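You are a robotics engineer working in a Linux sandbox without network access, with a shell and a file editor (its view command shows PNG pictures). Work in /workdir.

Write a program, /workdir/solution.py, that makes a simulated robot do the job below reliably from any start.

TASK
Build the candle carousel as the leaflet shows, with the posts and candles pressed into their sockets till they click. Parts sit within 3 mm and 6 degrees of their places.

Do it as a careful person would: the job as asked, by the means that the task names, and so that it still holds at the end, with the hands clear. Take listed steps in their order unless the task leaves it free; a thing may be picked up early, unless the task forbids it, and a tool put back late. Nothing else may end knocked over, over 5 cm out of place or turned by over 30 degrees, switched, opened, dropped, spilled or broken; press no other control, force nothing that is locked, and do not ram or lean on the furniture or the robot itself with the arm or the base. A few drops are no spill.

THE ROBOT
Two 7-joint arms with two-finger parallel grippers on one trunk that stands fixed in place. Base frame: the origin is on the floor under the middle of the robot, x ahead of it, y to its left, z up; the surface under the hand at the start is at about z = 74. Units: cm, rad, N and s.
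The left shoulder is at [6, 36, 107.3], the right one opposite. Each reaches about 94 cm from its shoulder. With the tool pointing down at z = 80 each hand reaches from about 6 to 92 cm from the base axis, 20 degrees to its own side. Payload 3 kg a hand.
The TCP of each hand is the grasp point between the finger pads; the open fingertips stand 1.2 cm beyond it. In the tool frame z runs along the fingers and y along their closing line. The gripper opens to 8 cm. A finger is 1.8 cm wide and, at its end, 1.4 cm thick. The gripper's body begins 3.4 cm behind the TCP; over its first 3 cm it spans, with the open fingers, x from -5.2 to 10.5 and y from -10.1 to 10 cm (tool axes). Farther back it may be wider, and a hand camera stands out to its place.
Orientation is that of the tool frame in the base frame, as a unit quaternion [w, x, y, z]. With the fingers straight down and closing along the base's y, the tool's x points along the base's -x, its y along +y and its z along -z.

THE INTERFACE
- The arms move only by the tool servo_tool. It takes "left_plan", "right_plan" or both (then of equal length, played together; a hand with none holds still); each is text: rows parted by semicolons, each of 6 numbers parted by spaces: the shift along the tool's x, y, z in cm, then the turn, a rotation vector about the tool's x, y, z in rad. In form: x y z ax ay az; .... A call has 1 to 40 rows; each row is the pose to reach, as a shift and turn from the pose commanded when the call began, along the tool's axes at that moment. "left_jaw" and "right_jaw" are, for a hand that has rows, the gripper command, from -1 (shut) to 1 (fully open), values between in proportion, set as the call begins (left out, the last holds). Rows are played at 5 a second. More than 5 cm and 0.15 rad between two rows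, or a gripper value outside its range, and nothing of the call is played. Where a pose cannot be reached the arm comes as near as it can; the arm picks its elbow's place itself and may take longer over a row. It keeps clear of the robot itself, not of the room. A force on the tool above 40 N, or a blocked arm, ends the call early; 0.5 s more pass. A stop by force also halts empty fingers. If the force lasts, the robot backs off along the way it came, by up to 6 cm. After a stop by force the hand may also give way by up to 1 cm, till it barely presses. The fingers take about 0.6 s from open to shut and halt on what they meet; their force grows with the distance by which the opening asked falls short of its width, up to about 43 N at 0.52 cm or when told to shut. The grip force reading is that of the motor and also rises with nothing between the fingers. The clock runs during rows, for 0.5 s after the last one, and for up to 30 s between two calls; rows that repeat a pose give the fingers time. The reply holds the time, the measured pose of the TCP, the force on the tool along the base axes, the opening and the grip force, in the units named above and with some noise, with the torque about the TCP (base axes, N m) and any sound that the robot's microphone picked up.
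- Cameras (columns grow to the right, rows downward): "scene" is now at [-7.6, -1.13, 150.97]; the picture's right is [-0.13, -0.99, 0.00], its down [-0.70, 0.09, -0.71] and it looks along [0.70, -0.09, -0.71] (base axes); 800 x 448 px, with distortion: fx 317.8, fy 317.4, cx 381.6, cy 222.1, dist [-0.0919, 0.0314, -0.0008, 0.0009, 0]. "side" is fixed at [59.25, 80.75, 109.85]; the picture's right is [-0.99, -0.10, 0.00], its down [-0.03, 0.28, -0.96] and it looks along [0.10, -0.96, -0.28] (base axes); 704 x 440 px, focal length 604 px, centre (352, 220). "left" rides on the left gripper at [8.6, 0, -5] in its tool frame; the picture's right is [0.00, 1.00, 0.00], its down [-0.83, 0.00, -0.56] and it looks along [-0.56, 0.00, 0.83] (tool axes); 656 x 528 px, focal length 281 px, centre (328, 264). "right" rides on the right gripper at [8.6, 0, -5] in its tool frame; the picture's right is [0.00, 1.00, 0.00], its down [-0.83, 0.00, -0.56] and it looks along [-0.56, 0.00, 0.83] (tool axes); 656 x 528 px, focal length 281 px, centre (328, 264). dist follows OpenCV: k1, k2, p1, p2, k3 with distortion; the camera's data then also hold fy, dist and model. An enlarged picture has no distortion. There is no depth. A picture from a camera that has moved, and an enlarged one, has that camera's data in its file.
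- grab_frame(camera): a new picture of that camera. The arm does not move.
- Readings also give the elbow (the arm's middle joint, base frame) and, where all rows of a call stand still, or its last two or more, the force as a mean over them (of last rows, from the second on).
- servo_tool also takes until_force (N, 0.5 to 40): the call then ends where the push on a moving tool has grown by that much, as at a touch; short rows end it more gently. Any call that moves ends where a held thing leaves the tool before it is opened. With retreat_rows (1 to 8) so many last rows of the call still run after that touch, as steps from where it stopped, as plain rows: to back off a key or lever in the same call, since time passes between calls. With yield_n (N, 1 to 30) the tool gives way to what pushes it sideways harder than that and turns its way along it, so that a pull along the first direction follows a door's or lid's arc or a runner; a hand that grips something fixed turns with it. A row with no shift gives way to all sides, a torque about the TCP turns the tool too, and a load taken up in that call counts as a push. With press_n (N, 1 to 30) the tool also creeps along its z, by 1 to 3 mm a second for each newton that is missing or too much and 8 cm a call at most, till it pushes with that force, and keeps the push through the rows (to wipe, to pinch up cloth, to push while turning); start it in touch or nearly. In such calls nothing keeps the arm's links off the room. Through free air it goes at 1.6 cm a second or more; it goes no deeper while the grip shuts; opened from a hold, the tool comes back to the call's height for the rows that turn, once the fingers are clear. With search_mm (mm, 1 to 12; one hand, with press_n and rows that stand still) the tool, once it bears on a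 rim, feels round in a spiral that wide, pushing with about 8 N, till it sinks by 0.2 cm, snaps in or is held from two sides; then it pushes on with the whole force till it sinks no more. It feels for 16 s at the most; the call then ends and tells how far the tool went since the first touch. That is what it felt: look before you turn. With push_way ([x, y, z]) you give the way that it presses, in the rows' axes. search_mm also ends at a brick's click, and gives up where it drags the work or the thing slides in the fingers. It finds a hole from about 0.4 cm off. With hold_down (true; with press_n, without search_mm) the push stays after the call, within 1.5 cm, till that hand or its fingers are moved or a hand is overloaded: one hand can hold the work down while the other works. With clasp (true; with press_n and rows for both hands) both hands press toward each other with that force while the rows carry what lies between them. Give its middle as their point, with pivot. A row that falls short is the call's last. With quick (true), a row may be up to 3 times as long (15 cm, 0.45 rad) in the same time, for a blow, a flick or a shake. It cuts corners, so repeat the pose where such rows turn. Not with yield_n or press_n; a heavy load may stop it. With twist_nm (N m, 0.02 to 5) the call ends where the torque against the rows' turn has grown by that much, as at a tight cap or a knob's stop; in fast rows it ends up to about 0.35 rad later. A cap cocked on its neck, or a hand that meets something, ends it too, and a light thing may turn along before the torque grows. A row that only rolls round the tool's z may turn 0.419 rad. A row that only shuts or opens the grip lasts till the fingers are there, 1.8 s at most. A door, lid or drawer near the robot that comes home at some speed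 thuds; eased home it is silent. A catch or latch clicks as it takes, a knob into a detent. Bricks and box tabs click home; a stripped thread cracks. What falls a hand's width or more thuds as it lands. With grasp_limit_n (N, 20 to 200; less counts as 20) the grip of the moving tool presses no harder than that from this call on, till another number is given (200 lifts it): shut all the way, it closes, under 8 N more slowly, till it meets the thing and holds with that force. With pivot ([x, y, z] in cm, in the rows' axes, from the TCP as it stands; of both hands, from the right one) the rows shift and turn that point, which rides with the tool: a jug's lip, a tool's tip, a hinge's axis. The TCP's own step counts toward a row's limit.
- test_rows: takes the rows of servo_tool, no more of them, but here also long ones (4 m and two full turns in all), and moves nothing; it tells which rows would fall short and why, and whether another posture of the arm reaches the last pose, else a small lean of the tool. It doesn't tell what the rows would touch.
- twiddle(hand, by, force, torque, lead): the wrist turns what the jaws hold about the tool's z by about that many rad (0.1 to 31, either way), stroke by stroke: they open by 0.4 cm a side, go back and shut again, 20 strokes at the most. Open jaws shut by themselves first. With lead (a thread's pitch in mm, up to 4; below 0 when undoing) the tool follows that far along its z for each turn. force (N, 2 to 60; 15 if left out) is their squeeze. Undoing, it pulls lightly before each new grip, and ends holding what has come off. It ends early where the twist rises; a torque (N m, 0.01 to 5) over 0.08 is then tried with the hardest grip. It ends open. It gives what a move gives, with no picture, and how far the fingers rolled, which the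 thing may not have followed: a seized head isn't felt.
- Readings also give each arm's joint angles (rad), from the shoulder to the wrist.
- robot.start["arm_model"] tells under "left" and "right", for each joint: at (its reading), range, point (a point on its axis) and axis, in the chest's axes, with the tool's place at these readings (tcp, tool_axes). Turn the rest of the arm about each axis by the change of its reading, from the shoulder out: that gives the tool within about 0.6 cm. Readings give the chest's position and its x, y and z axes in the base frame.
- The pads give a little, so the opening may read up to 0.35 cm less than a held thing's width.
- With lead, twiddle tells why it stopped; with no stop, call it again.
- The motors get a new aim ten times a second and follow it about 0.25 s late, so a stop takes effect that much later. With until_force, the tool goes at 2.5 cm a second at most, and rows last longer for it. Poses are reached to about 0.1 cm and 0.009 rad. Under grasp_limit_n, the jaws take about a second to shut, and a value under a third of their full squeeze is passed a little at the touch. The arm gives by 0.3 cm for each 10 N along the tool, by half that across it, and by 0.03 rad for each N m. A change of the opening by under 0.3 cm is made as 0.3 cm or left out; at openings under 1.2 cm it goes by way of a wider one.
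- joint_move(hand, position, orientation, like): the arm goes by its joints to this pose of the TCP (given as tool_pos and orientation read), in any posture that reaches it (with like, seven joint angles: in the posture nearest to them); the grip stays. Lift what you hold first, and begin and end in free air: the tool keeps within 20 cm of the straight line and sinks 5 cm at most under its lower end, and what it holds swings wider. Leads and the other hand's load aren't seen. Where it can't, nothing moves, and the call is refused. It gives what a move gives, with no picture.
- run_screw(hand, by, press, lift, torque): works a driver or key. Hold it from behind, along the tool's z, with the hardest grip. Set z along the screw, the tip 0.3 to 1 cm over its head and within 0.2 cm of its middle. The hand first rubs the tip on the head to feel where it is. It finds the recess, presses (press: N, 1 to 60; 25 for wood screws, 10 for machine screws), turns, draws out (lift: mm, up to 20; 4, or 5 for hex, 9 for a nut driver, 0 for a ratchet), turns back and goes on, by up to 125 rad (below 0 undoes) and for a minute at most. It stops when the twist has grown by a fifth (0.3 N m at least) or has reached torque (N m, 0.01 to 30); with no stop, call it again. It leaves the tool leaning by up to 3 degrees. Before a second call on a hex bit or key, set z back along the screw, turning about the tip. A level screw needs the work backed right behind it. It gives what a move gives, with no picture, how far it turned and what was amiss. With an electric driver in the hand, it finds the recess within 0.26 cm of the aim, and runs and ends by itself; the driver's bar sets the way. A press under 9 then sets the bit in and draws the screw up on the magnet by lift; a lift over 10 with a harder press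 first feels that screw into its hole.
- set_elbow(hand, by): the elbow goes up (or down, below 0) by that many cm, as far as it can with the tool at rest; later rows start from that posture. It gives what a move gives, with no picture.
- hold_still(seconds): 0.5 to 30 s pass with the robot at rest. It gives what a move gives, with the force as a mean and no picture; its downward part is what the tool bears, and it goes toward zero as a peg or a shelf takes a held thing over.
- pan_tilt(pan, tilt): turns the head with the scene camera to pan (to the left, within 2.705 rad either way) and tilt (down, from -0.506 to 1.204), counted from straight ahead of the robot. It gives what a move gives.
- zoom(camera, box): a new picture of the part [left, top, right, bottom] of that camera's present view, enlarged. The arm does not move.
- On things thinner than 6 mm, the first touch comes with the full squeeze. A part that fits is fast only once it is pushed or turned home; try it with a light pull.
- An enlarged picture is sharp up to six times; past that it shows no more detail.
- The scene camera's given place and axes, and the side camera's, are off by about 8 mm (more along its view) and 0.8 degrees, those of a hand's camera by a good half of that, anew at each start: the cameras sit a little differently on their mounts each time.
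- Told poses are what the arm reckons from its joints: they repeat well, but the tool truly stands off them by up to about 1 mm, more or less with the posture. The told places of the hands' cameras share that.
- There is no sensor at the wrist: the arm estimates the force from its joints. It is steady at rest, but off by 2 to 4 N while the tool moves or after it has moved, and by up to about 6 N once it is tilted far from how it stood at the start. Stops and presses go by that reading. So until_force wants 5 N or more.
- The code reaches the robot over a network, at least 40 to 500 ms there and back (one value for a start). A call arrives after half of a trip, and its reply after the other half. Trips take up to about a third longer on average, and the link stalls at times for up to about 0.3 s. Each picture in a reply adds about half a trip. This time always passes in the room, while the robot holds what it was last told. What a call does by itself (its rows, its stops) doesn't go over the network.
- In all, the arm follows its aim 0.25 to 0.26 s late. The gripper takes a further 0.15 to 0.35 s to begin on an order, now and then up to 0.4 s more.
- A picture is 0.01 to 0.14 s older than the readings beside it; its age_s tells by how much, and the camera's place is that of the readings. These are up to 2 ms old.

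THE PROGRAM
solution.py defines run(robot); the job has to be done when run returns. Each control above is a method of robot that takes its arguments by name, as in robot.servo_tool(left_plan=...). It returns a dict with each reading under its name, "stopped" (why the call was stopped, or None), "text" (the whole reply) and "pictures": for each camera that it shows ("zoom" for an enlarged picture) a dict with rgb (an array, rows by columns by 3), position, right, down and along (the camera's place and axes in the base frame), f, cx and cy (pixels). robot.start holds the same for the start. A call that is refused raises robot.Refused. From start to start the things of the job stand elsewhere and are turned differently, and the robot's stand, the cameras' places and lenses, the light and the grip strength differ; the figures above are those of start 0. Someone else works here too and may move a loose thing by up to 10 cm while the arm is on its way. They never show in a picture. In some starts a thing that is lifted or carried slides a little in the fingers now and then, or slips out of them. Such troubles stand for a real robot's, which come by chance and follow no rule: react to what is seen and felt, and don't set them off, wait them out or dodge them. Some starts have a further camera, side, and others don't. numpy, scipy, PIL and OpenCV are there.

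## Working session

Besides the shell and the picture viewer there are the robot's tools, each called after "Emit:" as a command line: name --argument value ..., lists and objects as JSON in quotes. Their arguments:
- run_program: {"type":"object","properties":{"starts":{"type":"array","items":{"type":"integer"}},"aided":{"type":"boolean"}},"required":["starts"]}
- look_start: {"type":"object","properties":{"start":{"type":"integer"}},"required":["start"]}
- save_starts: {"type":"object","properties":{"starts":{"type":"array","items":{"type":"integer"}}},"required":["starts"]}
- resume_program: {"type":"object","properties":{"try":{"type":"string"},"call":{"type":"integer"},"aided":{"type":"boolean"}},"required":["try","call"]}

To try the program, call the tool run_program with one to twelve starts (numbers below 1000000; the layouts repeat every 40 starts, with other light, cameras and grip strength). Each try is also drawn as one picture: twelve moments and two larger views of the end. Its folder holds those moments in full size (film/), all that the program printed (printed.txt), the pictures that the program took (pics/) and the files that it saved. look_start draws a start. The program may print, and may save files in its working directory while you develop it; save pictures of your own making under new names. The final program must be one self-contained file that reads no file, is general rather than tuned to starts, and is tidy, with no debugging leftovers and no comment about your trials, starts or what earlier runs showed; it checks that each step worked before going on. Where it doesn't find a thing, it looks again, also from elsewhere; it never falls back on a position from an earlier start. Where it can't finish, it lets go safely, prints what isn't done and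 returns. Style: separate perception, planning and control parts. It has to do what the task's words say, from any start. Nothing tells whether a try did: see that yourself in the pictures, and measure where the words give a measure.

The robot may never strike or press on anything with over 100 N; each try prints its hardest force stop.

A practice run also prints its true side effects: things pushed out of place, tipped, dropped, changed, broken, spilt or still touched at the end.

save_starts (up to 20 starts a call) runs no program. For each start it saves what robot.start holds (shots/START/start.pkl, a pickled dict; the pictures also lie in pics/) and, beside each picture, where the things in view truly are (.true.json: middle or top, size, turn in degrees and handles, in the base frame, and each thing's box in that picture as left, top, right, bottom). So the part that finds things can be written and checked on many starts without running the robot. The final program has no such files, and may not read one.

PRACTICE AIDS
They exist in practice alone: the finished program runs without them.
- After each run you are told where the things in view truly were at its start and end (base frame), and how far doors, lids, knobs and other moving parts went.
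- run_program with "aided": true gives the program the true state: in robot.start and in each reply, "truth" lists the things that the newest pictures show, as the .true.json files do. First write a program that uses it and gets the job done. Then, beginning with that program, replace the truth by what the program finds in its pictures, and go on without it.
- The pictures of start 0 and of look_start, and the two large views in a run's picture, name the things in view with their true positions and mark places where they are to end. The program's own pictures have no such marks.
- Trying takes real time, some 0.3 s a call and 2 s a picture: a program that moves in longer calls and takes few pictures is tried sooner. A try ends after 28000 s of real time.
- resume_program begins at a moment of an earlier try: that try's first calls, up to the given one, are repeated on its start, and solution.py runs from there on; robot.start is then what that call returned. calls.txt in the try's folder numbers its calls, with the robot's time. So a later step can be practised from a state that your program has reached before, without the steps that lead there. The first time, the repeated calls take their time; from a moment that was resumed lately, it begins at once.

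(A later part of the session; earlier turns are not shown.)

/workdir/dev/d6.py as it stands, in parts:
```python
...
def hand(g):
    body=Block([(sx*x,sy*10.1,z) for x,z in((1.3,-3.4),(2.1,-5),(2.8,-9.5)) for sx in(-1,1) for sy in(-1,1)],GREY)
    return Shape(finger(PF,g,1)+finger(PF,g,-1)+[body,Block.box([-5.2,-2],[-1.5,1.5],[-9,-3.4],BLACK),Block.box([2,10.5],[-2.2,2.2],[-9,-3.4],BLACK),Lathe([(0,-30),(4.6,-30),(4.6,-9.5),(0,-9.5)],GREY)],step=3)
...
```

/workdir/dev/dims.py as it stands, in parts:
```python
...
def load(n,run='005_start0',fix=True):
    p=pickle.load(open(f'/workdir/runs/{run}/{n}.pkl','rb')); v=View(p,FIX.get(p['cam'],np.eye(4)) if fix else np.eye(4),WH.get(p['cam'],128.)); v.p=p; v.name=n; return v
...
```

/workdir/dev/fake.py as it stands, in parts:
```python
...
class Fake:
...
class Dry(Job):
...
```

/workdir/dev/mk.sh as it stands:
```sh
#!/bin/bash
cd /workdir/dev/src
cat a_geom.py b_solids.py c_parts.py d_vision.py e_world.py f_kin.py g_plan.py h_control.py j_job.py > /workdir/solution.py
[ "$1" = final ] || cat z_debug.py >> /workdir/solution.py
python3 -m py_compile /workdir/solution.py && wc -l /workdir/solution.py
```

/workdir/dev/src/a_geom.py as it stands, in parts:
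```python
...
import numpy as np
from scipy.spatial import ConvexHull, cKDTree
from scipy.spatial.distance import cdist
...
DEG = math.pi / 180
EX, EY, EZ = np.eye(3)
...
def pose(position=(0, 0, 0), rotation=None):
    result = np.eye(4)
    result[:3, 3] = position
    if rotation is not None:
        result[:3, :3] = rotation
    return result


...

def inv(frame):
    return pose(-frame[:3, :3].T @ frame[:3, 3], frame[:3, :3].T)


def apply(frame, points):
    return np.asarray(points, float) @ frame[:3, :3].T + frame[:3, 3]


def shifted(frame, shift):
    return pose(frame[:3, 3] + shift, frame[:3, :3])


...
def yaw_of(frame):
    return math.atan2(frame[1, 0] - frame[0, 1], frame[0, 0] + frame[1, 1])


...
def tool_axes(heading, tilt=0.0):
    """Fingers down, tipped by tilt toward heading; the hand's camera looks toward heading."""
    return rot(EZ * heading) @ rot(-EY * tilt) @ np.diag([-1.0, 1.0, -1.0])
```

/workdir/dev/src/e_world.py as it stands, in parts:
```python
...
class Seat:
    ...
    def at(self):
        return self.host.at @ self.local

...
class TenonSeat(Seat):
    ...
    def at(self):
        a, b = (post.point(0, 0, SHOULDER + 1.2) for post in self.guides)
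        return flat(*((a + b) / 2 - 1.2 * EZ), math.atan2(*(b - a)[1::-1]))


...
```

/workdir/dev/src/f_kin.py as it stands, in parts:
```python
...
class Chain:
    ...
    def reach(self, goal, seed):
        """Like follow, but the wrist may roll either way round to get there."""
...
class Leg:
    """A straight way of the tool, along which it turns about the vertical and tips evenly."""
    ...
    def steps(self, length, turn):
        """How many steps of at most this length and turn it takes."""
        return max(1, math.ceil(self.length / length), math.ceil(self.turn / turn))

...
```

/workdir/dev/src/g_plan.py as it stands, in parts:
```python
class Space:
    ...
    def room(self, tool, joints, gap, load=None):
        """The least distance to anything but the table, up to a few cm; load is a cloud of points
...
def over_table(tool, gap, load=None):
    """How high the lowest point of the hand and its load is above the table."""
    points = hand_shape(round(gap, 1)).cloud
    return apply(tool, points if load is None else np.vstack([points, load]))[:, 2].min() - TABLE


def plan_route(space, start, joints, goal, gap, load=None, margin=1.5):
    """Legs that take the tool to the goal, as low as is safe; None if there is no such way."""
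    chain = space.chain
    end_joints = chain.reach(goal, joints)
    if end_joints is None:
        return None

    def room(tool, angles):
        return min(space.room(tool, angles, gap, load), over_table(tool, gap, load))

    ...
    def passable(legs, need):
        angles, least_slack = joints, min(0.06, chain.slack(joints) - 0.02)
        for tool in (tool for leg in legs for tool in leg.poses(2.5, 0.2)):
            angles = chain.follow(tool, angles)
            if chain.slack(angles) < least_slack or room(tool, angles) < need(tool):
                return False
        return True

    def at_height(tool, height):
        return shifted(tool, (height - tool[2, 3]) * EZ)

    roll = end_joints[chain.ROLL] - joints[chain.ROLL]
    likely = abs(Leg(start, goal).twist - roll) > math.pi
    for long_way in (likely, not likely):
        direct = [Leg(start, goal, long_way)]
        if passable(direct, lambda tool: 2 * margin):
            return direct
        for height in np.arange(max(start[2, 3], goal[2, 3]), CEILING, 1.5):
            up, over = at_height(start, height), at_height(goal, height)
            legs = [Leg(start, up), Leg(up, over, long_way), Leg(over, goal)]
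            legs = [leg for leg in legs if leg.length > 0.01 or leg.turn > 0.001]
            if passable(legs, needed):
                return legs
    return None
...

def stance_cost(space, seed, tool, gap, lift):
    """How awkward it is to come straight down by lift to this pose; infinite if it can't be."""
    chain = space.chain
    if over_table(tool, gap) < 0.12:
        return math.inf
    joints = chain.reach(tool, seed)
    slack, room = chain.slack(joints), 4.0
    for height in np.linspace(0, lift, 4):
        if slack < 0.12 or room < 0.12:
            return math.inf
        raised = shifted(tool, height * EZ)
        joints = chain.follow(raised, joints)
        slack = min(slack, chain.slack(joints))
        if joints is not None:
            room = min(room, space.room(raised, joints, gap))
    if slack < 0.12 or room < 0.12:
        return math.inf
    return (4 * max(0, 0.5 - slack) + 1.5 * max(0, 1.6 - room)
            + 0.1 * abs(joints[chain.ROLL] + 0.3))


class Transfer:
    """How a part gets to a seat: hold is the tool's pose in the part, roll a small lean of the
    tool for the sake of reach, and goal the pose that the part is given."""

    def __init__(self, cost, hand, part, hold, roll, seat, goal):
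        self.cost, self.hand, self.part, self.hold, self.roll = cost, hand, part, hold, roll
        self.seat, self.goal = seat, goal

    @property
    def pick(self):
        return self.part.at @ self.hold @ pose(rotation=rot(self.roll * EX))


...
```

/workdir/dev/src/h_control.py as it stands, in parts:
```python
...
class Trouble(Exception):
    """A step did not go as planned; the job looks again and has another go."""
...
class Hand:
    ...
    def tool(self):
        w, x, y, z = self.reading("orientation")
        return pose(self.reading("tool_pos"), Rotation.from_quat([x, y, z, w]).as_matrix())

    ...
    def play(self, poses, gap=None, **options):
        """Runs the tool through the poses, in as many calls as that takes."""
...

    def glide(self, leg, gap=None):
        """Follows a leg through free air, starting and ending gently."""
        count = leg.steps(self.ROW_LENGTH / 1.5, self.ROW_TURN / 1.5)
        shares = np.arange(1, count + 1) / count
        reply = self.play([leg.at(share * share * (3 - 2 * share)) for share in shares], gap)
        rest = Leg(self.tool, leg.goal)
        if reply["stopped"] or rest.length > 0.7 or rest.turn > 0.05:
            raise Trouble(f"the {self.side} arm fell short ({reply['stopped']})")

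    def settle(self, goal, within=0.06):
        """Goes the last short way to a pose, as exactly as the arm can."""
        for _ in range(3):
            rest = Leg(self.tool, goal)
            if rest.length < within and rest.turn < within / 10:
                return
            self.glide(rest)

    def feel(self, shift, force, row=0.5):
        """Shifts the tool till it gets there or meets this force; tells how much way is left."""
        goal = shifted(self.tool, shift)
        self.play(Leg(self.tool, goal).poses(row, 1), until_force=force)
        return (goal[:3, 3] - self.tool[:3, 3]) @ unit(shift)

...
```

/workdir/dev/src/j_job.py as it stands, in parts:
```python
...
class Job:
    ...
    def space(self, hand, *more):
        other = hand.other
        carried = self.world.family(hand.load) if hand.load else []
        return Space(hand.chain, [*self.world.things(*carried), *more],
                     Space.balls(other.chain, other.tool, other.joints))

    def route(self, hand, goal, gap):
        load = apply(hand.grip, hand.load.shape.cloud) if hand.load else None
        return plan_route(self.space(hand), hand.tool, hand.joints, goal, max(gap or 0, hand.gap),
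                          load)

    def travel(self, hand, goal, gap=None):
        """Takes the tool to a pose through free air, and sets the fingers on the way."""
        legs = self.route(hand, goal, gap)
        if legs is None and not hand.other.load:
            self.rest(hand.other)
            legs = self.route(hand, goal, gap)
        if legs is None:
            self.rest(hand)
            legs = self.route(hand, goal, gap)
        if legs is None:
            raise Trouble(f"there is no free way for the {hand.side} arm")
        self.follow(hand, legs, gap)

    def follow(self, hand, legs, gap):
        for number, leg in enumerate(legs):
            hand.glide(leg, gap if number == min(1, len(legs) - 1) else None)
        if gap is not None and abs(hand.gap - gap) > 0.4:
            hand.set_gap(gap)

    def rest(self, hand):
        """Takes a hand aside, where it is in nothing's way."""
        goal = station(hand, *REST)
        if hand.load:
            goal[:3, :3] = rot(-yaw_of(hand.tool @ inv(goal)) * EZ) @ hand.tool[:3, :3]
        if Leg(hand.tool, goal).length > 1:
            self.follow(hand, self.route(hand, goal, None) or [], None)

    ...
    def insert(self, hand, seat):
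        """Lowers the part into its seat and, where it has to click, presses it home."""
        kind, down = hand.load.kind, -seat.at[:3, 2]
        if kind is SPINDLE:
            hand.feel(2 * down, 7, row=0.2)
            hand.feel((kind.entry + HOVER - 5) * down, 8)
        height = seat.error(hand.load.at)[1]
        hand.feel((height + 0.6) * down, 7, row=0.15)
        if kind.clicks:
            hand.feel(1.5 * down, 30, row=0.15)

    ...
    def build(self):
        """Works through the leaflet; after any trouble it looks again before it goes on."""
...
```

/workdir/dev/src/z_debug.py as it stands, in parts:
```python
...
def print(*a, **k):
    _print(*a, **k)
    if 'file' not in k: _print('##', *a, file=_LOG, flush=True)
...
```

Emit:
run_program --starts '[0,1]' --aided true

```text
start 0: the program ran to its end; ended at 363 s after 171 calls; force stops 0; side effects: cc post is still touched; picture: runs/010_start0/film.png
truly, at the start (base frame, cm): carousel base middle [76.7, -5.1, 75.8], turned -97.0 degrees; carousel turntable middle [64.8, 21.4, 75.5], turned -77.0 degrees; wooden fir tree middle [76.9, 24.6, 77.1], turned 103.0 degrees; wooden fir tree middle [78.5, 19.4, 77.1], turned 95.0 degrees; carousel crossbar middle [58.4, -1.9, 74.6], turned -90.0 degrees; fan spindle middle [89.1, 12.4, 84.3], turned -90.0 degrees; fan vane middle [64.0, -38.1, 77.7], turned -90.0 degrees; fan vane middle [68.4, -28.8, 77.7], turned 90.0 degrees; fan vane middle [72.8, -38.1, 77.7], turned -90.0 degrees; fan vane middle [77.2, -28.8, 77.7], turned 90.0 degrees; fan vane middle [81.6, -38.1, 77.7], turned -90.0 degrees; fan vane middle [86.0, -28.8, 77.7], turned 90.0 degrees; carousel post middle [89.0, 24.7, 82.4], turned 90.0 degrees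; carousel post middle [89.0, 19.3, 82.4], turned 90.0 degrees; small taper candle middle [70.2, 32.0, 78.3], turned 90.0 degrees; small taper candle middle [75.7, 32.0, 78.3], turned 90.0 degrees
truly, at the end (base frame, cm): carousel base middle [65.6, -1.2, 75.8], turned -42.0 degrees; carousel turntable middle [65.5, -1.3, 78.0], turned -42.0 degrees; wooden fir tree middle [63.1, -4.0, 80.3], turned -77.0 degrees; wooden fir tree middle [68.0, 1.5, 80.3], turned 12.0 degrees; carousel crossbar middle [60.0, 39.9, 74.6], turned -90.0 degrees; fan spindle middle [89.1, 12.4, 84.3], turned -90.0 degrees; fan vane middle [64.0, -38.1, 77.7], turned -90.0 degrees; fan vane middle [68.4, -28.8, 77.7], turned 90.0 degrees; fan vane middle [72.8, -38.1, 77.7], turned -90.0 degrees; fan vane middle [77.2, -28.8, 77.7], turned 90.0 degrees; fan vane middle [81.6, -38.1, 77.7], turned -90.0 degrees; fan vane middle [86.0, -28.8, 77.7], turned 90.0 degrees; carousel post middle [59.8, 46.0, 99.1], turned 120.0 degrees; carousel post middle [60.0, 3.9, 83.6], turned 78.0 degrees; small taper candle middle [70.2, 32.0, 78.3], turned 90.0 degrees; small taper candle middle [75.7, 32.0, 78.3], turned 90.0 degrees
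8] [ 0.05  0.05  0.   -0.  ]
tree seated [0.83 0.85] [0.03 0.04 0.   0.  ]
post seated [0.9  0.87] [0.04 0.05 0.   0.  ]
the post or its place is not seen
solution.py:62: RuntimeWarning: overflow encountered in matmul
  return pose(-frame[:3, :3].T @ frame[:3, 3], frame[:3, :3].T)
solution.py:683: RuntimeWarning: overflow encountered in matmul
  self.riders = {rider: inv(rider.at) @ frame for rider, frame in riders}
solution.py:683: RuntimeWarning: invalid value encountered in matmul
  self.riders = {rider: inv(rider.at) @ frame for rider, frame in riders}
solution.py:183: RuntimeWarning: invalid value encountered in scalar divide
  cosine = (start[0] - up * (height - start[1]) / out) / max(math.hypot(x, y), 1e-6)
solution.py:183: RuntimeWarning: invalid value encountered in scalar multiply
  cosine = (start[0] - up * (height - start[1]) / out) / max(math.hypot(x, y), 1e-6)
  s = (x.conj() * x).real
solution.py:568: RuntimeWarning: overflow encountered in multiply
  sharp = (edges.normal_a * edges.normal_b).sum(1) < 0.75
solution.py:66: RuntimeWarning: overflow encountered in matmul
  return np.asarray(points, float) @ frame[:3, :3].T + frame[:3, 3]
solution.py:66: RuntimeWarning: invalid value encountered in add
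  return np.asarray(points, float) @ frame[:3, :3].T + frame[:3, 3]
solution.py:266: RuntimeWarning: invalid value encountered in subtract
  length = np.linalg.norm(eye - points, axis=1)
solution.py:267: RuntimeWarning: invalid value encountered in subtract
  way = (eye - points) / length[:, None]
solution.py:885: RuntimeWarning: overflow encountered in matmul
  change = at @ inv(thing.at)
solution.py:885: RuntimeWarning: invalid value encountered in matmul
  change = at @ inv(thing.at)
solution.py:887: RuntimeWarning: invalid value encountered in matmul
  member.at = change @ member.at
zoom was refused: NaN is not a number from 0 to 656
 max(gap or 0, hand.gap), | File "solution.py", line 1542, in space | return Space(hand.chain, [*self.world.things(*carried), *more], | Space.balls(other.chain, other.tool, other.joints)) | File "solution.py", line 1092, in __init__ | self.tree = cKDTree(self.points) | File "scipy/spatial/_ckdtree.pyx", line 560, in scipy.spatial._ckdtree.cKDTree.__init__ | ValueError: data must be finite, check for nan or inf values
calls 170 real 186 cpu 33

start 1: the program ran to its end; ended at 743 s after 523 calls; force stops 0; side effects: none; picture: runs/010_start1/film.png
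truly, at the start (base frame, cm): carousel base middle [76.5, -7.5, 75.8], turned -83.0 degrees; carousel turntable middle [65.7, 16.7, 75.5], turned -54.0 degrees; wooden fir tree middle [80.3, 24.6, 77.1], turned 118.0 degrees; wooden fir tree middle [77.3, 14.0, 77.1], turned 58.0 degrees; carousel crossbar middle [60.0, -10.7, 74.6], turned -98.0 degrees; fan spindle middle [89.1, 12.4, 84.3], turned -90.0 degrees; fan vane middle [64.0, -38.1, 77.7], turned -90.0 degrees; fan vane middle [68.4, -28.9, 77.7], turned 90.0 degrees; fan vane middle [72.8, -38.1, 77.7], turned -90.0 degrees; fan vane middle [77.2, -28.9, 77.7], turned 90.0 degrees; fan vane middle [81.6, -38.1, 77.7], turned -90.0 degrees; fan vane middle [86.0, -28.9, 77.7], turned 90.0 degrees; carousel post middle [89.0, 24.7, 82.4], turned 90.0 degrees; carousel post middle [89.0, 19.3, 82.4], turned 90.0 degrees; small taper candle middle [70.2, 32.0, 78.3], turned 90.0 degrees; small taper candle middle [75.7, 32.0, 78.3], turned 90.0 degrees
truly, at the end (base frame, cm): carousel base middle [64.8, -2.2, 75.8], turned -33.0 degrees; carousel turntable middle [64.8, -2.3, 78.0], turned -34.0 degrees; wooden fir tree middle [66.9, 0.8, 80.3], turned 45.0 degrees; wooden fir tree middle [62.7, -5.3, 80.3], turned -8.0 degrees; carousel crossbar middle [72.1, -55.9, 74.6], turned 180.0 degrees; fan spindle middle [89.1, 12.4, 84.3], turned -90.0 degrees; fan vane middle [64.0, -38.1, 77.7], turned -90.0 degrees; fan vane middle [68.4, -28.9, 77.7], turned 90.0 degrees; fan vane middle [72.8, -38.1, 77.7], turned -90.0 degrees; fan vane middle [77.2, -28.9, 77.7], turned 90.0 degrees; fan vane middle [81.6, -38.1, 77.7], turned -90.0 degrees; fan vane middle [86.0, -28.9, 77.7], turned 90.0 degrees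; carousel post middle [58.4, 1.9, 83.6], turned 87.0 degrees; carousel post middle [89.0, 19.3, 82.4], turned 90.0 degrees; small taper candle middle [70.2, 32.0, 78.3], turned 90.0 degrees; small taper candle middle [75.7, 32.0, 78.3], turned 90.0 degrees
the turntable is not where it was
turntable seated [0.89 0.9 ] [ 0.02  0.02  0.   -0.  ]
tree seated [0.83 0.91] [0.04 0.05 0.   0.  ]
tree seated [0.85 0.88] [ 0.03  0.05  0.   -0.  ]
the left arm fell short (None)
solution.py:267: RuntimeWarning: divide by zero encountered in divide
  way = (eye - points) / length[:, None]
solution.py:267: RuntimeWarning: invalid value encountered in divide
  way = (eye - points) / length[:, None]
not found: base
not found: base
not found: base
not found: base
not found: base
not found: base
not found: base
not found: base
not found: base
not found: base
not found: base
not found: base
calls 523 real 528 cpu 193
```

```bash
cd /workdir; cut -c1-200 runs/010_start0/log.txt | sed 's/ q=.*//; s/moves.*//' | awk '/^(5[5-9]|[6-9][0-9]|1[0-9][0-9]) /{p=1} p' | grep -v 'watch\|travel<take\|None zoom' | sed -n '1,135p'
```

```text
   FIT fit_loose [('turntable', 0.82, [64.8, 21.44, 75.52], 102.8, 0.0)] 
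      TRUE turntable [64.8, 21.4, 75.5] -77.0 0 [74.0, 77.0]
56 t=146.5 servo left take_hold<pick<fetch n=1  p=[64.81, 21.34, 81.68] F=[0.7, -0.9, 0.7] gap=3.74
57 t=149.6 servo left feel<take_hold<pick n=11 {'until_force': 8} p=[64.77, 21.48, 76.62] F=[0.7, 0.4, 0.7] gap=3.74
58 t=151.7 servo left set_gap<grasp<take_hold n=4 {'left_jaw': -1.0} p=[64.8, 21.52, 76.63] F=[0.5, 0.8, 0.5] gap=2.05
59 t=153.2 servo left feel<pick<fetch n=3 {'until_force': 15} p=[64.79, 21.58, 77.94] F=[0.8, 1.2, -1.2] gap=2.05
   FIT check_guides [('base', 0.86, [65.53, -1.19, 75.84], 137.7, 0.1)] 
      TRUE base [65.5, -1.2, 75.8] -42.0 0 [74.0, 77.6]
61 t=155.3 servo left travel<deliver n=2  p=[64.78, 21.56, 82.89] F=[0.7, -0.7, -0.8] gap=2.05
62 t=157.8 servo left travel<deliver n=8  p=[65.53, -1.27, 82.99] F=[1.4, 1.0, -0.8] gap=2.05
63 t=159.5 servo left feel<deliver n=4 {'until_force': 8} p=[65.52, -1.3, 80.98] F=[0.5, 0.0, -0.4] gap=2.05
   FIT line_up [('turntable', 0.9, [65.53, -1.33, 79.93], 137.8, 0.4), ('base', 0.83, [65.5, -1.19, 75.87], 137.7, 0.1)] 
      TRUE turntable [65.5, -1.3, 79.9] -42.0 0 [78.3, 81.4]
      TRUE base [65.5, -1.2, 75.8] -42.0 0 [74.0, 77.6]
66 t=162.2 servo left settle<line_up<deliver n=1  p=[65.54, -1.12, 80.97] F=[0.2, -0.2, -0.5] gap=2.05
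67 t=163.3 servo left settle<line_up<deliver n=1  p=[65.46, -1.18, 80.95] F=[1.6, 0.7, -1.1] gap=2.05
68 t=167.3 servo left feel<insert<deliver n=17 {'until_force': 7} p=[65.46, -1.16, 79.14] F=[0.2, 1.2, 0.0] gap=2.05
      TEXT ["stopped in row 16 (left hand): the force on the tool changed by as much as was asked; the commanded pose now lies on the row's line, as far along as the tool got"] STOP stopped in row 16 
69 t=169.5 servo left set_gap<release<withdraw n=4 {'left_jaw': -0.07} p=[65.46, -1.16, 79.13] F=[0.7, 1.4, 0.0] gap=3.74
70 t=170.9 servo left withdraw<deliver n=2  p=[65.5, -1.12, 85.11] F=[0.1, 0.2, -0.5] gap=3.74
   FIT check_seated [('turntable', 0.9, [65.46, -1.22, 78.07], 138.1, 0.2), ('base', 0.85, [65.49, -1.18, 75.88], 137.7, 0.1)] 
      TRUE turntable [65.5, -1.2, 78.0] -42.0 0 [76.5, 79.5]
      TRUE base [65.5, -1.2, 75.8] -42.0 0 [74.0, 77.6]
## turntable seated [0.9  0.85] [0.04 0.02 0.   0.01]
   FIT fit_loose [('tree', 0.85, [76.85, 24.54, 77.13], 3.4, 0.0)] 
      TRUE tree [76.9, 24.6, 77.1] 103.0 0 [74.0, 80.2]
77 t=183.6 servo left take_hold<pick<fetch n=1  p=[76.89, 24.54, 83.16] F=[-0.1, 0.4, 1.1] gap=4.03
78 t=186.8 servo left feel<take_hold<pick n=11 {'until_force': 8} p=[76.86, 24.52, 78.16] F=[0.5, 0.0, 0.0] gap=4.03
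79 t=189.1 servo left set_gap<grasp<take_hold n=4 {'left_jaw': -1.0} p=[76.85, 24.52, 78.17] F=[0.4, 0.0, -0.1] gap=2.34
80 t=190.7 servo left feel<pick<fetch n=3 {'until_force': 15} p=[76.85, 24.53, 79.47] F=[0.2, 0.6, 0.5] gap=2.34
   FIT check_guides [('base', 0.86, [65.52, -1.16, 75.87], 137.7, 0.1)] 
      TRUE base [65.5, -1.2, 75.8] -42.0 0 [74.0, 77.6]
82 t=193.0 servo left travel<deliver n=3  p=[76.79, 24.56, 85.96] F=[-0.3, -0.2, -0.7] gap=2.34
83 t=199.1 servo left travel<deliver n=26  p=[64.86, 0.01, 85.9] F=[1.1, -0.1, 0.0] gap=2.34
84 t=201.6 servo left travel<deliver n=8  p=[62.97, -3.94, 86.02] F=[1.5, 1.0, -0.8] gap=2.34
85 t=202.7 servo left travel<deliver n=1  p=[63.07, -3.98, 84.5] F=[0.5, 0.7, 1.2] gap=2.34
86 t=204.5 servo left feel<deliver n=4 {'until_force': 8} p=[63.06, -3.97, 82.5] F=[1.6, -0.7, 0.7] gap=2.34
   FIT line_up [('tree', 0.88, [63.04, -4.02, 81.53], -176.8, 0.1), ('turntable', 0.86, [65.51, -1.22, 78.07], 138.1, 0.1)] 
      TRUE tree [63.0, -4.1, 81.4] -77.0 0 [78.3, 84.5]
      TRUE turntable [65.5, -1.2, 78.0] -42.0 0 [76.5, 79.5]
89 t=209.3 servo left feel<insert<deliver n=12 {'until_force': 7} p=[63.11, -3.98, 81.15] F=[0.8, -0.7, 0.6] gap=2.3
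      TEXT ["stopped in row 12 (left hand): the force on the tool changed by as much as was asked; the commanded pose now lies on the row's line, as far along as the tool got"] STOP stopped in row 12 
90 t=211.2 servo left set_gap<release<withdraw n=4 {'left_jaw': -0.01} p=[63.11, -3.98, 81.15] F=[1.0, -0.3, 0.0] gap=3.92
91 t=212.5 servo left withdraw<deliver n=2  p=[63.06, -3.88, 87.14] F=[1.3, 0.2, -1.6] gap=3.92
   FIT check_seated [('tree', 0.83, [63.14, -3.93, 80.39], -176.7, 0.1), ('turntable', 0.88, [65.56, -1.17, 78.07], 138.3, 0.1)] 
      TRUE tree [63.1, -3.9, 80.3] -77.0 0 [77.2, 83.4]
      TRUE turntable [65.5, -1.2, 78.0] -42.0 0 [76.5, 79.5]
## tree seated [0.83 0.88] [ 0.05  0.05  0.   -0.  ]
94 t=219.8 servo left rest<attend<fetch n=22  p=[60.29, 45.94, 104.05] F=[0.9, 0.9, 0.3] gap=3.92
   FIT fit_loose [('tree', 0.86, [78.51, 19.45, 77.13], -3.4, 0.0)] 
      TRUE tree [78.5, 19.4, 77.1] 95.0 0 [74.0, 80.2]
99 t=228.7 servo left take_hold<pick<fetch n=1  p=[78.52, 19.52, 83.2] F=[0.3, 0.6, -0.4] gap=3.92
100 t=231.8 servo left feel<take_hold<pick n=11 {'until_force': 8} p=[78.5, 19.44, 78.23] F=[0.8, 0.3, 0.6] gap=3.92
101 t=233.9 servo left set_gap<grasp<take_hold n=4 {'left_jaw': -1.0} p=[78.5, 19.44, 78.12] F=[1.1, 1.0, -0.3] gap=2.34
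102 t=235.4 servo left feel<pick<fetch n=3 {'until_force': 15} p=[78.46, 19.38, 79.5] F=[1.7, 0.0, 0.3] gap=2.34
   FIT check_guides [('base', 0.84, [65.52, -1.17, 75.85], 137.6, 0.1)] 
      TRUE base [65.5, -1.2, 75.8] -42.0 0 [74.0, 77.6]
104 t=238.3 servo left travel<deliver n=2  p=[78.47, 19.4, 84.49] F=[1.2, 0.6, -1.6] gap=2.34
105 t=243.1 servo left travel<deliver n=16  p=[67.98, 1.57, 84.39] F=[1.1, -0.2, 0.3] gap=2.34
106 t=244.8 servo left feel<deliver n=4 {'until_force': 8} p=[67.99, 1.53, 82.43] F=[1.0, -0.2, 1.7] gap=2.34
   FIT line_up [('tree', 0.9, [67.96, 1.49, 81.56], -86.5, 0.1), ('turntable', 0.83, [65.56, -1.16, 78.07], 138.3, 0.3)] 
      TRUE tree [67.9, 1.5, 81.5] 12.0 0 [78.3, 84.6]
      TRUE turntable [65.5, -1.2, 78.0] -42.0 0 [76.5, 79.5]
109 t=247.3 servo left settle<line_up<deliver n=1  p=[68.02, 1.68, 82.31] F=[0.9, -0.7, 0.4] gap=2.34
110 t=248.4 servo left settle<line_up<deliver n=1  p=[68.1, 1.64, 82.43] F=[0.2, -0.7, 0.4] gap=2.34
111 t=249.5 servo left settle<line_up<deliver n=1  p=[67.97, 1.6, 82.4] F=[1.2, -0.1, -0.1] gap=2.34
112 t=252.9 servo left feel<insert<deliver n=12 {'until_force': 7} p=[68.07, 1.58, 81.12] F=[1.7, 1.3, 0.4] gap=2.34
      TEXT ["stopped in row 12 (left hand): the force on the tool changed by as much as was asked; the commanded pose now lies on the row's line, as far along as the tool got"] STOP stopped in row 12 
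113 t=255.2 servo left set_gap<release<withdraw n=4 {'left_jaw': -0.01} p=[67.98, 1.6, 81.13] F=[1.4, 0.7, -0.3] gap=3.92
114 t=256.6 servo left withdraw<deliver n=2  p=[68.0, 1.65, 87.12] F=[1.1, 0.2, -0.3] gap=3.92
   FIT check_seated [('tree', 0.83, [67.98, 1.53, 80.39], -87.1, 0.1), ('turntable', 0.85, [65.52, -1.21, 78.06], 137.7, 0.1)] 
      TRUE tree [67.9, 1.5, 80.3] 12.0 0 [77.2, 83.4]
      TRUE turntable [65.5, -1.2, 78.0] -42.0 0 [76.5, 79.5]
## tree seated [0.83 0.85] [0.03 0.04 0.   0.  ]
   FIT refresh [('post', 0.88, [88.89, 19.47, 82.51], 90.0, 0.5)] 
      TRUE post [89.0, 19.3, 82.4] 90.0 0 [74.8, 90.0]
123 t=271.2 servo left take_hold<pick<fetch n=1  p=[88.81, 19.49, 92.37] F=[2.0, -0.3, 0.2] gap=2.92
124 t=274.3 servo left feel<take_hold<pick n=11 {'until_force': 8} p=[88.89, 19.52, 87.24] F=[1.1, -0.3, -0.1] gap=2.92
125 t=276.6 servo left set_gap<grasp<take_hold n=4 {'left_jaw': -1.0} p=[88.89, 19.51, 87.27] F=[1.3, -0.3, 0.0] gap=1.3
126 t=279.7 servo left feel<pick<fetch n=11 {'until_force': 15} p=[88.83, 19.58, 92.6] F=[0.3, -0.6, 0.1] gap=1.3
   FIT check_guides [('base', 0.88, [65.54, -1.19, 75.86], 137.7, 0.0)] 
      TRUE base [65.5, -1.2, 75.8] -42.0 0 [74.0, 77.6]
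129 t=283.0 servo left travel<deliver n=1  p=[88.82, 19.55, 94.07] F=[1.6, -0.1, 0.1] gap=1.3
130 t=286.1 servo left travel<deliver n=11  p=[59.9, 3.84, 94.13] F=[1.0, 0.5, 0.2] gap=1.3
131 t=287.2 servo left travel<deliver n=1  p=[59.89, 3.89, 92.47] F=[1.3, -0.2, 0.6] gap=1.3
132 t=288.9 servo left feel<deliver n=4 {'until_force': 8} p=[59.88, 3.87, 90.45] F=[1.6, -0.4, 1.3] gap=1.3
   FIT line_up [('post', 0.92, [59.91, 3.81, 85.66], 77.4, 0.0), ('base', 0.85, [65.49, -1.16, 75.89], 137.7, 0.0)] 
      TRUE post [60.0, 3.7, 85.6] 78.0 0 [78.0, 93.2]
      TRUE base [65.5, -1.2, 75.8] -42.0 0 [74.0, 77.6]
135 t=291.2 servo left settle<line_up<deliver n=1  p=[59.8, 4.06, 90.52] F=[1.0, 0.5, 0.5] gap=1.3
136 t=292.3 servo left settle<line_up<deliver n=1  p=[59.84, 4.04, 90.52] F=[0.8, 0.5, 0.5] gap=1.3
137 t=296.7 servo left feel<insert<deliver n=18 {'until_force': 7} p=[59.86, 4.03, 88.62] F=[0.5, -0.2, 2.0] gap=1.3
      TEXT ["stopped in row 17 (left hand): the force on the tool changed by as much as was asked; the commanded pose now lies on the row's line, as far along as the tool got"] STOP stopped in row 17 
138 t=300.2 servo left feel<insert<deliver n=11 {'until_force': 30} p=[59.89, 4.05, 88.47] F=[0.3, 0.8, 2.5] gap=1.3
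      TEXT ['heard: snap', "stopped in row 11 (left hand): the force on the tool changed by as much as was asked; the commanded pose now lies on the row's line, as far along as the tool got"] STOP sto
139 t=302.1 servo left set_gap<release<withdraw n=4 {'left_jaw': -0.28} p=[59.87, 4.02, 88.44] F=[1.2, 0.8, 0.5] gap=2.88
140 t=303.4 servo left withdraw<deliver n=2  p=[59.88, 4.01, 94.41] F=[0.9, 0.1, -0.4] gap=2.88
141 t=304.8 set_e left raise_elbow<withdraw<deliver n=1 {'hand': 'left', 'by': 15} p=[59.9, 4.01, 94.44] F=[0.7, -0.1, 0.5] gap=2.88
      TEXT ['left hand out of reach, approached as far as the arm can: row 1'] STOP None
   FIT check_seated [('post', 0.9, [59.92, 3.98, 83.73], 77.3, 0.2), ('base', 0.87, [65.58, -1.19, 75.88], 137.7, 0.0)] 
      TRUE post [60.0, 3.9, 83.6] 78.0 0 [76.0, 91.2]
      TRUE base [65.6, -1.2, 75.8] -42.0 0 [74.0, 77.6]
## post seated [0.9  0.87] [0.04 0.05 0.   0.  ]
   FIT refresh [('post', 0.9, [88.88, 24.82, 82.46], 90.0, 0.5)] 
      TRUE post [89.0, 24.7, 82.4] 90.0 0 [74.8, 90.0]
148 t=315.2 servo left take_hold<pick<fetch n=1  p=[88.95, 24.7, 92.26] F=[1.8, -0.7, 0.2] gap=2.88
149 t=318.2 servo left feel<take_hold<pick n=11 {'until_force': 8} p=[88.98, 24.78, 87.29] F=[1.9, -1.6, 1.1] gap=2.88
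150 t=320.5 servo left set_gap<grasp<take_hold n=4 {'left_jaw': -1.0} p=[88.97, 24.82, 87.28] F=[2.1, -1.2, 0.9] gap=1.3
151 t=323.6 servo left feel<pick<fetch n=11 {'until_force': 15} p=[88.97, 24.78, 92.67] F=[1.9, -1.7, -1.1] gap=1.3
   FIT check_guides [('base', 0.84, [65.58, -1.19, 75.86], 137.6, 0.0)] 
      TRUE base [65.6, -1.2, 75.8] -42.0 0 [74.0, 77.6]
153 t=325.6 servo left travel<deliver n=1  p=[88.9, 24.78, 94.11] F=[1.6, -1.5, -0.7] gap=1.3
154 t=328.9 servo left travel<deliver n=12  p=[71.09, -6.22, 94.12] F=[2.2, 0.6, 0.5] gap=1.3
155 t=330.0 servo left travel<deliver n=1  p=[71.22, -6.35, 92.68] F=[2.1, 0.6, 0.4] gap=1.3
156 t=331.7 servo left feel<deliver n=4 {'until_force': 8} p=[71.21, -6.4, 90.63] F=[1.5, 1.0, 0.0] gap=1.3
   FIT line_up [('post', 0.92, [71.19, -6.36, 85.75], 77.4, 1.7), ('base', 0.76, [65.6, -1.25, 75.78], 138.0, 0.0)] 
      TRUE post [71.3, -6.5, 85.7] 77.0 0 [78.1, 93.3]
      TRUE base [65.6, -1.2, 75.8] -42.0 0 [74.0, 77.6]
159 t=334.1 servo left settle<line_up<deliver n=1  p=[71.24, -6.51, 91.45] F=[2.1, 0.3, -0.5] gap=1.3
160 t=335.2 servo left settle<line_up<deliver n=1  p=[71.34, -6.53, 91.56] F=[0.9, 1.1, -0.6] gap=1.3
   FIT line_up [('post', 0.92, [71.2, -6.42, 86.82], 77.5, 1.1), ('base', 0.22, [65.45, -1.13, 75.7], 138.8, 0.0)] 
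      TRUE post [71.3, -6.5, 86.7] 77.0 1 [79.0, 94.3]
      TRUE base [65.6, -1.2, 75.8] -42.0 0 [74.0, 77.6]
## the post or its place is not seen
163 t=339.9 servo left feel<back_off<take_stock n=6 {'until_force': 15} p=[71.28, -6.5, 97.55] F=[1.5, -0.2, -0.2] gap=1.3
164 t=341.4 servo left rest<back_off<take_stock n=3  p=[71.3, -6.47, 104.0] F=[0.7, -0.3, -0.8] gap=1.3
165 t=345.9 servo left rest<back_off<take_stock n=18  p=[59.88, 45.97, 104.04] F=[3.1, -1.7, 1.0] gap=1.3
166 t=349.2 servo right feel<back_off<take_stock n=6 {'until_force': 15} p=[75.92, -23.7, 94.4] F=[-0.1, 0.8, -2.0] gap=7.96
168 t=None grab_ right take_stock
   FIT fit_loose [('base', 0.06, [65.54, -0.93, 8.85], 138.8, 0.0)] 
      TRUE base [65.6, -1.2, 75.8] -42.0 0 [74.0, 77.6]
   FIT fit_loose [('base', 0.0, [16.67, -4.1, 31540.5], 128.6, 0.0)] 
      TRUE base [65.6, -1.2, 75.8] -42.0 0 [74.0, 77.6]
   FIT fit_loose [('base', 0.0, [16.67, -4.1, 31540.5], 128.6, 0.0)] 
      TRUE base [65.6, -1.2, 75.8] -42.0 0 [74.0, 77.6]
```

```bash
cd /workdir; cat > dev/lg.sh <<'E'
#!/bin/bash
# lg.sh run pattern before after : the log round a pattern
grep -m${5:-1} -B${3:-10} -A${4:-2} -- "$2" /workdir/runs/$1/log.txt | sed 's/the force on the tool changed by as much.*/…/; s/moves \[/mv[/; s/array(//g' | cut -c1-${W:-210}
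E
chmod +x dev/lg.sh; dev/lg.sh 010_start1 '## the turntable is not' 10 16; echo; dev/lg.sh 010_start1 '## the left arm fell' 14 2; python3 dev/fake.py 2 | tail -8
```

```text
      TRUE base [64.8, -2.3, 75.8] -33.0 0 [74.0, 77.6]
53 t=124.2 servo right watch<attend<fetch n=7 {'right_jaw': 1.0} p=[70.36, -22.71, 96.6] F=[-0.7, 0.6, 0.4] gap=8.01 q=[-0.3  0.5  0.6  1.7 -0.1  1.  -1.6]
54 t=127.4 servo left travel<take_hold<pick n=13 {'left_jaw': -0.07} p=[65.81, 16.69, 82.52] F=[-0.6, 2.0, -0.8] gap=3.69 q=[-0.4  0.8  0.7  1.9 -0.7  0.8 -0.5]
55 t=None zoom left refresh<take_hold<pick
   FIT fit_loose [('turntable', 0.04, [65.79, 16.74, 75.48], 126.5, 0.0)] mv[[-0.02,  0.11,  0.01, -0.  , -0.  , -0.01])]
      TRUE turntable [70.7, 18.4, 75.5] -54.0 0 [74.0, 77.0]
   FIT fit_loose [('turntable', 0.27, [63.2, 14.26, 75.51], 113.0, 0.0)] mv[[-0.19, -0.09,  0.03, -0.  , -0.  ,  0.25])]
      TRUE turntable [70.7, 18.4, 75.5] -54.0 0 [74.0, 77.0]
   FIT fit_loose [('turntable', 0.26, [63.19, 14.3, 75.53], 112.8, 0.0)] mv[[-0.02,  0.04,  0.02, -0.  , -0.  , -0.21])]
      TRUE turntable [70.7, 18.4, 75.5] -54.0 0 [74.0, 77.0]
## the turntable is not where it was
56 t=130.9 servo left feel<back_off<take_stock n=6 {'until_force': 15} p=[65.79, 16.64, 88.49] F=[0.7, 0.6, -1.0] gap=3.69 q=[-0.4  0.6  0.8  1.9 -0.6  0.9 -0.5]
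57 t=133.9 servo right feel<back_off<take_stock n=6 {'until_force': 15} p=[70.35, -22.73, 102.59] F=[-0.6, 0.1, 0.2] gap=8.01 q=[-0.3  0.4  0.6  1.7 -0.1  1.1 -1.6]
58 t=136.8 servo left travel<take_stock n=11 {'left_jaw': 1.0} p=[63.09, 17.94, 106.09] F=[1.2, 1.1, -1.1] gap=7.98 q=[-0.5  0.2  0.8  1.9 -0.2  1.1  0.2]
59 t=141.3 servo right travel<take_stock n=18 {'right_jaw': 1.0} p=[63.04, -17.99, 106.0] F=[-0.7, -1.0, 0.2] gap=8.01 q=[-0.1  0.2  0.4  1.9 -0.1  1.1  0.2]
60 t=None grab_ left take_stock
61 t=None grab_ right take_stock
   FIT fit_loose [('base', 0.88, [64.97, -2.36, 75.83], 147.2, 0.0)] mv[[ 0.  , -0.  , -0.  ,  0.  , -0.  , -0.04])]
      TRUE base [64.8, -2.3, 75.8] -33.0 0 [74.0, 77.6]
   FIT fit_loose [('crossbar', 0.96, [72.33, -56.25, 74.54], -0.1, 0.3)] mv[[ 0.27, -0.29, -0.01, -0.  ,  0.  ,  0.18])]
      TRUE crossbar [72.1, -55.9, 74.6] 180.0 0 [74.0, 75.2]
   FIT fit_loose [('tree', 0.85, [77.4, 13.92, 77.04], 3.4, 0.0)] mv[[-0.02,  0.  , -0.  ,  0.  , -0.  ,  0.  ])]
      TRUE tree [77.3, 14.0, 77.1] 58.0 0 [74.0, 80.2]
   FIT fit_loose [('tree', 0.87, [80.41, 24.63, 77.08], -3.4, 0.0)] mv[[-0.01, -0.02, -0.  ,  0.  , -0.  , -0.  ])]
      TRUE tree [80.3, 24.6, 77.1] 118.0 0 [74.0, 80.2]
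62 t=None zoom left search<take_stock
63 t=None zoom right search<take_stock

      TRUE base [64.8, -2.3, 75.8] -33.0 0 [74.0, 77.6]
154 t=263.4 servo left settle<line_up<deliver n=1  p=[58.43, 1.84, 90.55] F=[-0.1, -0.1, -0.3] gap=1.3 q=[ 0.3  0.4  0.3  2.2  0.1  0.1 -0.4]
155 t=None zoom left line_up<deliver
156 t=None zoom right line_up<deliver
   FIT line_up [('post', 0.91, [58.54, 1.78, 85.75], 87.4, 0.3), ('base', 0.85, [64.81, -2.31, 75.93], 147.2, 7.2)] mv[[ 0.01,  0.01, -0.01,  0.07, -0.08, -0.1 ]), [-0.08,  0.03,  0.04,  0.  ,  0.  , -0.04])]
      TRUE post [58.5, 1.9, 85.7] 87.0 0 [78.0, 93.3]
      TRUE base [64.8, -2.3, 75.8] -33.0 0 [74.0, 77.6]
157 t=264.7 servo left settle<line_up<deliver n=1  p=[58.34, 1.77, 90.48] F=[-0.1, 0.7, -1.0] gap=1.3 q=[ 0.3  0.4  0.3  2.2  0.1  0.1 -0.4]
158 t=268.8 servo left feel<insert<deliver n=17 {'until_force': 7} p=[58.35, 1.72, 88.63] F=[-0.3, -0.3, -0.2] gap=1.3 q=[ 0.3  0.4  0.3  2.2  0.1  0.1 -0.4]
      TEXT ["stopped in row 17 (left hand): …
159 t=271.4 servo left feel<insert<deliver n=10 {'until_force': 30} p=[58.4, 1.74, 88.5] F=[-5.3, 2.8, 24.7] gap=1.3 q=[ 0.3  0.4  0.3  2.2  0.1  0.1 -0.4]
      TEXT ['heard: snap'] STOP None
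160 t=274.1 servo left set_gap<release<withdraw n=4 {'left_jaw': -0.28} p=[58.36, 1.79, 88.5] F=[-0.6, 0.0, -1.0] gap=2.91 q=[ 0.3  0.4  0.3  2.2  0.1  0.1 -0.4]
161 t=275.2 servo left withdraw<deliver n=2  p=[58.38, 1.75, 93.07] F=[-0.1, 0.2, -0.4] gap=2.91 q=[ 0.3  0.3  0.3  2.2  0.1  0.2 -0.4]
## the left arm fell short (None)
162 t=278.2 servo left feel<back_off<take_stock n=6 {'until_force': 15} p=[58.39, 1.71, 99.14] F=[-0.5, 0.0, -1.0] gap=2.91 q=[ 0.3  0.2  0.3  2.2  0.2  0.3 -0.4]
163 t=281.2 servo right feel<back_off<take_stock n=6 {'until_force': 15} p=[58.57, -17.42, 94.9] F=[-0.1, 0.3, 0.1] gap=8.01 q=[-0.2  0.2  0.5  2.2  0.5  0.7 -1.7]
      watch [ 65.09 -26.52  90.8 ] 90 23 [0.11 0.48] 0.1s
  tree left cost 0.25 pick [77.3 23.9 78.1] 62 tilt 0 roll 0 place [62.88 -5.03 81.25] -110 0.6s
      watch [ 68.45 -25.25  96.  ] 105 10 [0.07 0.41] 0.1s
      watch [ 68.45 -25.25  96.  ] 105 10 [-0.22  0.41] 0.1s
  tree left cost 0.53 pick [81.  16.8 78.1] -25 tilt 10 roll 0 place [67.12  1.03 81.25] -110 0.7s
      watch [ 60.91 -22.55  90.83] 75 23 [0.36 0.5 ] 0.2s
there is no free way for the left arm
2 calls 52 rows 338 minslack 0.16 swivel 0.50 worst (np.float64(0.5307483279180953), 'tree') site [65. -2.] 6s
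```

```bash
cd /workdir/dev/src; python3 - <<'E'
p='a_geom.py'; s=open(p).read()
s=s.replace('''def inv(frame):
    return pose(-frame[:3, :3].T @ frame[:3, 3], frame[:3, :3].T)


''','').replace("from scipy.spatial import ConvexHull","from numpy.linalg import inv\nfrom scipy.spatial import ConvexHull")
open(p,'w').write(s)
p='h_control.py'; s=open(p).read()
a=s.index("    def glide("); b=s.index("    def settle(")
s=s[:a]+'''    def glide(self, leg, gap=None):
        """Follows a leg through free air, starting and ending gently."""
        for _ in range(2):
            count = leg.steps(self.ROW_LENGTH / 1.5, self.ROW_TURN / 1.5)
            shares = np.arange(1, count + 1) / count
            reply = self.play([leg.at(share * share * (3 - 2 * share)) for share in shares], gap)
            leg = Leg(self.tool, leg.goal)
            if reply["stopped"] or leg.length > 3:
                break
            if leg.length < 0.7 and leg.turn < 0.05:
                return
        raise Trouble(f"the {self.side} arm fell short of its goal")

'''+s[b:]
open(p,'w').write(s)
p='j_job.py'; s=open(p).read()
s=s.replace("hand.feel(1.5 * down, 30, row=0.15)","hand.feel(2.7 * down, 28, row=0.15)")
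open(p,'w').write(s)
E
cd /workdir; cat > dev/t2.py <<'E'
import sys; sys.argv=['x']
src=open('/workdir/dev/fake.py').read().split("if __name__")[0]; exec(src); VERB=False
r=Fake(2); j=Dry(r); j.n=2; j.worst=(0,'')
R=Job.route
def rt(s,hand,goal,gap):
    l=R(s,hand,goal,gap)
    if l is None:
        hd=lambda T:round(yaw_of(T@inv(pose(rotation=tool_axes(0))))/DEG)
        q=hand.chain.reach(goal,hand.joints); sp=s.space(hand); load = apply(hand.grip, hand.load.shape.cloud) if hand.load else None
        print(hand.side,hand.tool[:3,3],hd(hand.tool),'->',goal[:3,3],hd(goal),hand.joints,q,hand.load, sp.room(hand.tool,hand.joints,hand.gap,load), sp.room(goal,q,hand.gap,load))
    return l
Job.route=rt
try: j.build()
except RuntimeError: pass
E
python3 dev/t2.py
```

```text
left [62.88 -5.03 87.25] -110 -> [81.  16.8 84.1] -25 [ 0.33  0.73  0.36  1.56 -0.31  0.9  -1.12] [ 0.02  0.94  0.3   1.33 -0.3   0.75 -0.05] None 2.843750870237173 1.7444126860439466
left [62.88 -5.03 87.25] -110 -> [81.  16.8 84.1] -25 [ 0.33  0.73  0.36  1.56 -0.31  0.9  -1.12] [ 0.02  0.94  0.3   1.33 -0.3   0.75 -0.05] None 2.843750870237173 1.7444126860439466
left [ 60.  46. 104.] 0 -> [81.  16.8 84.1] -25 [-0.14  0.04 -0.04  2.11  0.    1.   -0.18] [ 0.18  0.91  0.08  1.33 -0.04  0.73 -0.18] None 4.0 1.7444126860439466
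there is no free way for the left arm
```

```bash
cd /workdir/dev/src; python3 - <<'E'
p='g_plan.py'; s=open(p).read()
a=s.index("def stance_cost("); b=s.index("class Transfer")
s=s[:a]+'''def stance_cost(space, seed, tool, gap, lift):
    """How awkward it is to come straight down by lift to this pose; infinite if it can't be."""
    chain = space.chain
    if over_table(tool, gap) < 0.12:
        return math.inf
    joints = chain.reach(tool, seed)
    slack, room = chain.slack(joints), 4.0
    for height in np.linspace(0, lift, 4):
        raised = shifted(tool, height * EZ)
        joints = chain.follow(raised, joints) if slack > 0 else None
        slack = min(slack, chain.slack(joints))
        if slack < 0.12 or (room := min(room, space.room(raised, joints, gap))) < 0.12:
            return math.inf
    above = min(space.room(shifted(raised, height * EZ), joints, gap) for height in (3, 6, 9))
    return (4 * max(0, 0.5 - slack) + 1.5 * max(0, 1.6 - room) + 0.5 * max(0, 2 - above)
            + 0.1 * abs(joints[chain.ROLL] + 0.3))


'''+s[b:]
s=s.replace("def plan_route(space, start, joints, goal, gap, load=None, margin=1.5):","def plan_route(space, start, joints, goal, gap, load, margin):")
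s=s.replace("passable(direct, lambda tool: 2 * margin)","passable(direct, lambda tool: margin + 1.5)")
open(p,'w').write(s)
p='j_job.py'; s=open(p).read()
s=s.replace('''    def route(self, hand, goal, gap):''','''    def route(self, hand, goal, gap, margin=1.5):''').replace('''                          load)
''','''                          load, margin)
''',1)
s=s.replace('''        if legs is None:
            self.rest(hand)
            legs = self.route(hand, goal, gap)
''','''        if legs is None:
            legs = self.route(hand, goal, gap, margin=0.7)
        if legs is None:
            self.rest(hand)
            legs = self.route(hand, goal, gap, margin=0.7)
''')
open(p,'w').write(s)
E
cd /workdir; dev/mk.sh; (python3 dev/fake.py 2 4 5 6 7 8 9 10 11 > view/f1.txt 2>&1 &) ; python3 dev/fake.py 12 13 14 15 16 17 18 19; sleep 20; cat view/f1.txt
```

```text
1939 /workdir/solution.py
12 calls 262 rows 1823 minslack 0.17 swivel 0.78 worst (np.float64(6.7937647952637965), 'vane') site [65. -2.] 19s
13 calls 261 rows 1769 minslack 0.08 swivel 0.80 worst (np.float64(4.845900352959447), 'vane') site [65. -2.] 19s
14 calls 261 rows 1728 minslack 0.16 swivel 0.77 worst (np.float64(4.8530095241673665), 'vane') site [65. -2.] 19s
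15 calls 260 rows 1751 minslack 0.13 swivel 0.79 worst (np.float64(4.8378938730316285), 'vane') site [65. -5.] 20s
16 calls 269 rows 1928 minslack 0.17 swivel 0.96 worst (np.float64(6.716347422962244), 'vane') site [65. -4.] 20s
17 calls 262 rows 1855 minslack 0.10 swivel 0.94 worst (np.float64(6.521511259211762), 'vane') site [65. -2.] 19s
18 calls 267 rows 1866 minslack 0.02 swivel 0.98 worst (np.float64(6.712314206930098), 'vane') site [65. -2.] 20s
19 calls 268 rows 1909 minslack 0.04 swivel 0.99 worst (np.float64(6.720213811256731), 'vane') site [65. -4.] 20s
2 calls 265 rows 1896 minslack 0.16 swivel 0.90 worst (np.float64(6.517950782548509), 'vane') site [65. -2.] 21s
4 calls 268 rows 1898 minslack 0.15 swivel 0.98 worst (np.float64(6.5201486039016325), 'vane') site [65. -2.] 21s
5 calls 264 rows 1838 minslack 0.17 swivel 0.78 worst (np.float64(6.7926782818129166), 'vane') site [65. -2.] 20s
6 calls 260 rows 1749 minslack 0.17 swivel 0.78 worst (np.float64(4.847785186626663), 'vane') site [65. -2.] 19s
neither hand can take the tree to its place
7 calls 47 rows 266 minslack 0.07 swivel 0.57 worst (np.float64(0.43766270758916814), 'turntable') site [65. -2.] 3s
8 calls 267 rows 1947 minslack 0.08 swivel 1.20 worst (np.float64(6.781192368015777), 'vane') site [65. -2.] 20s
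9 calls 262 rows 1885 minslack 0.17 swivel 0.89 worst (np.float64(6.518225121145669), 'vane') site [65. -3.] 20s
10 calls 261 rows 1720 minslack 0.07 swivel 0.76 worst (np.float64(4.855468511067621), 'vane') site [65. -5.] 20s
11 calls 263 rows 1934 minslack 0.18 swivel 0.84 worst (np.float64(6.512783434098242), 'vane') site [65. -5.] 22s
```

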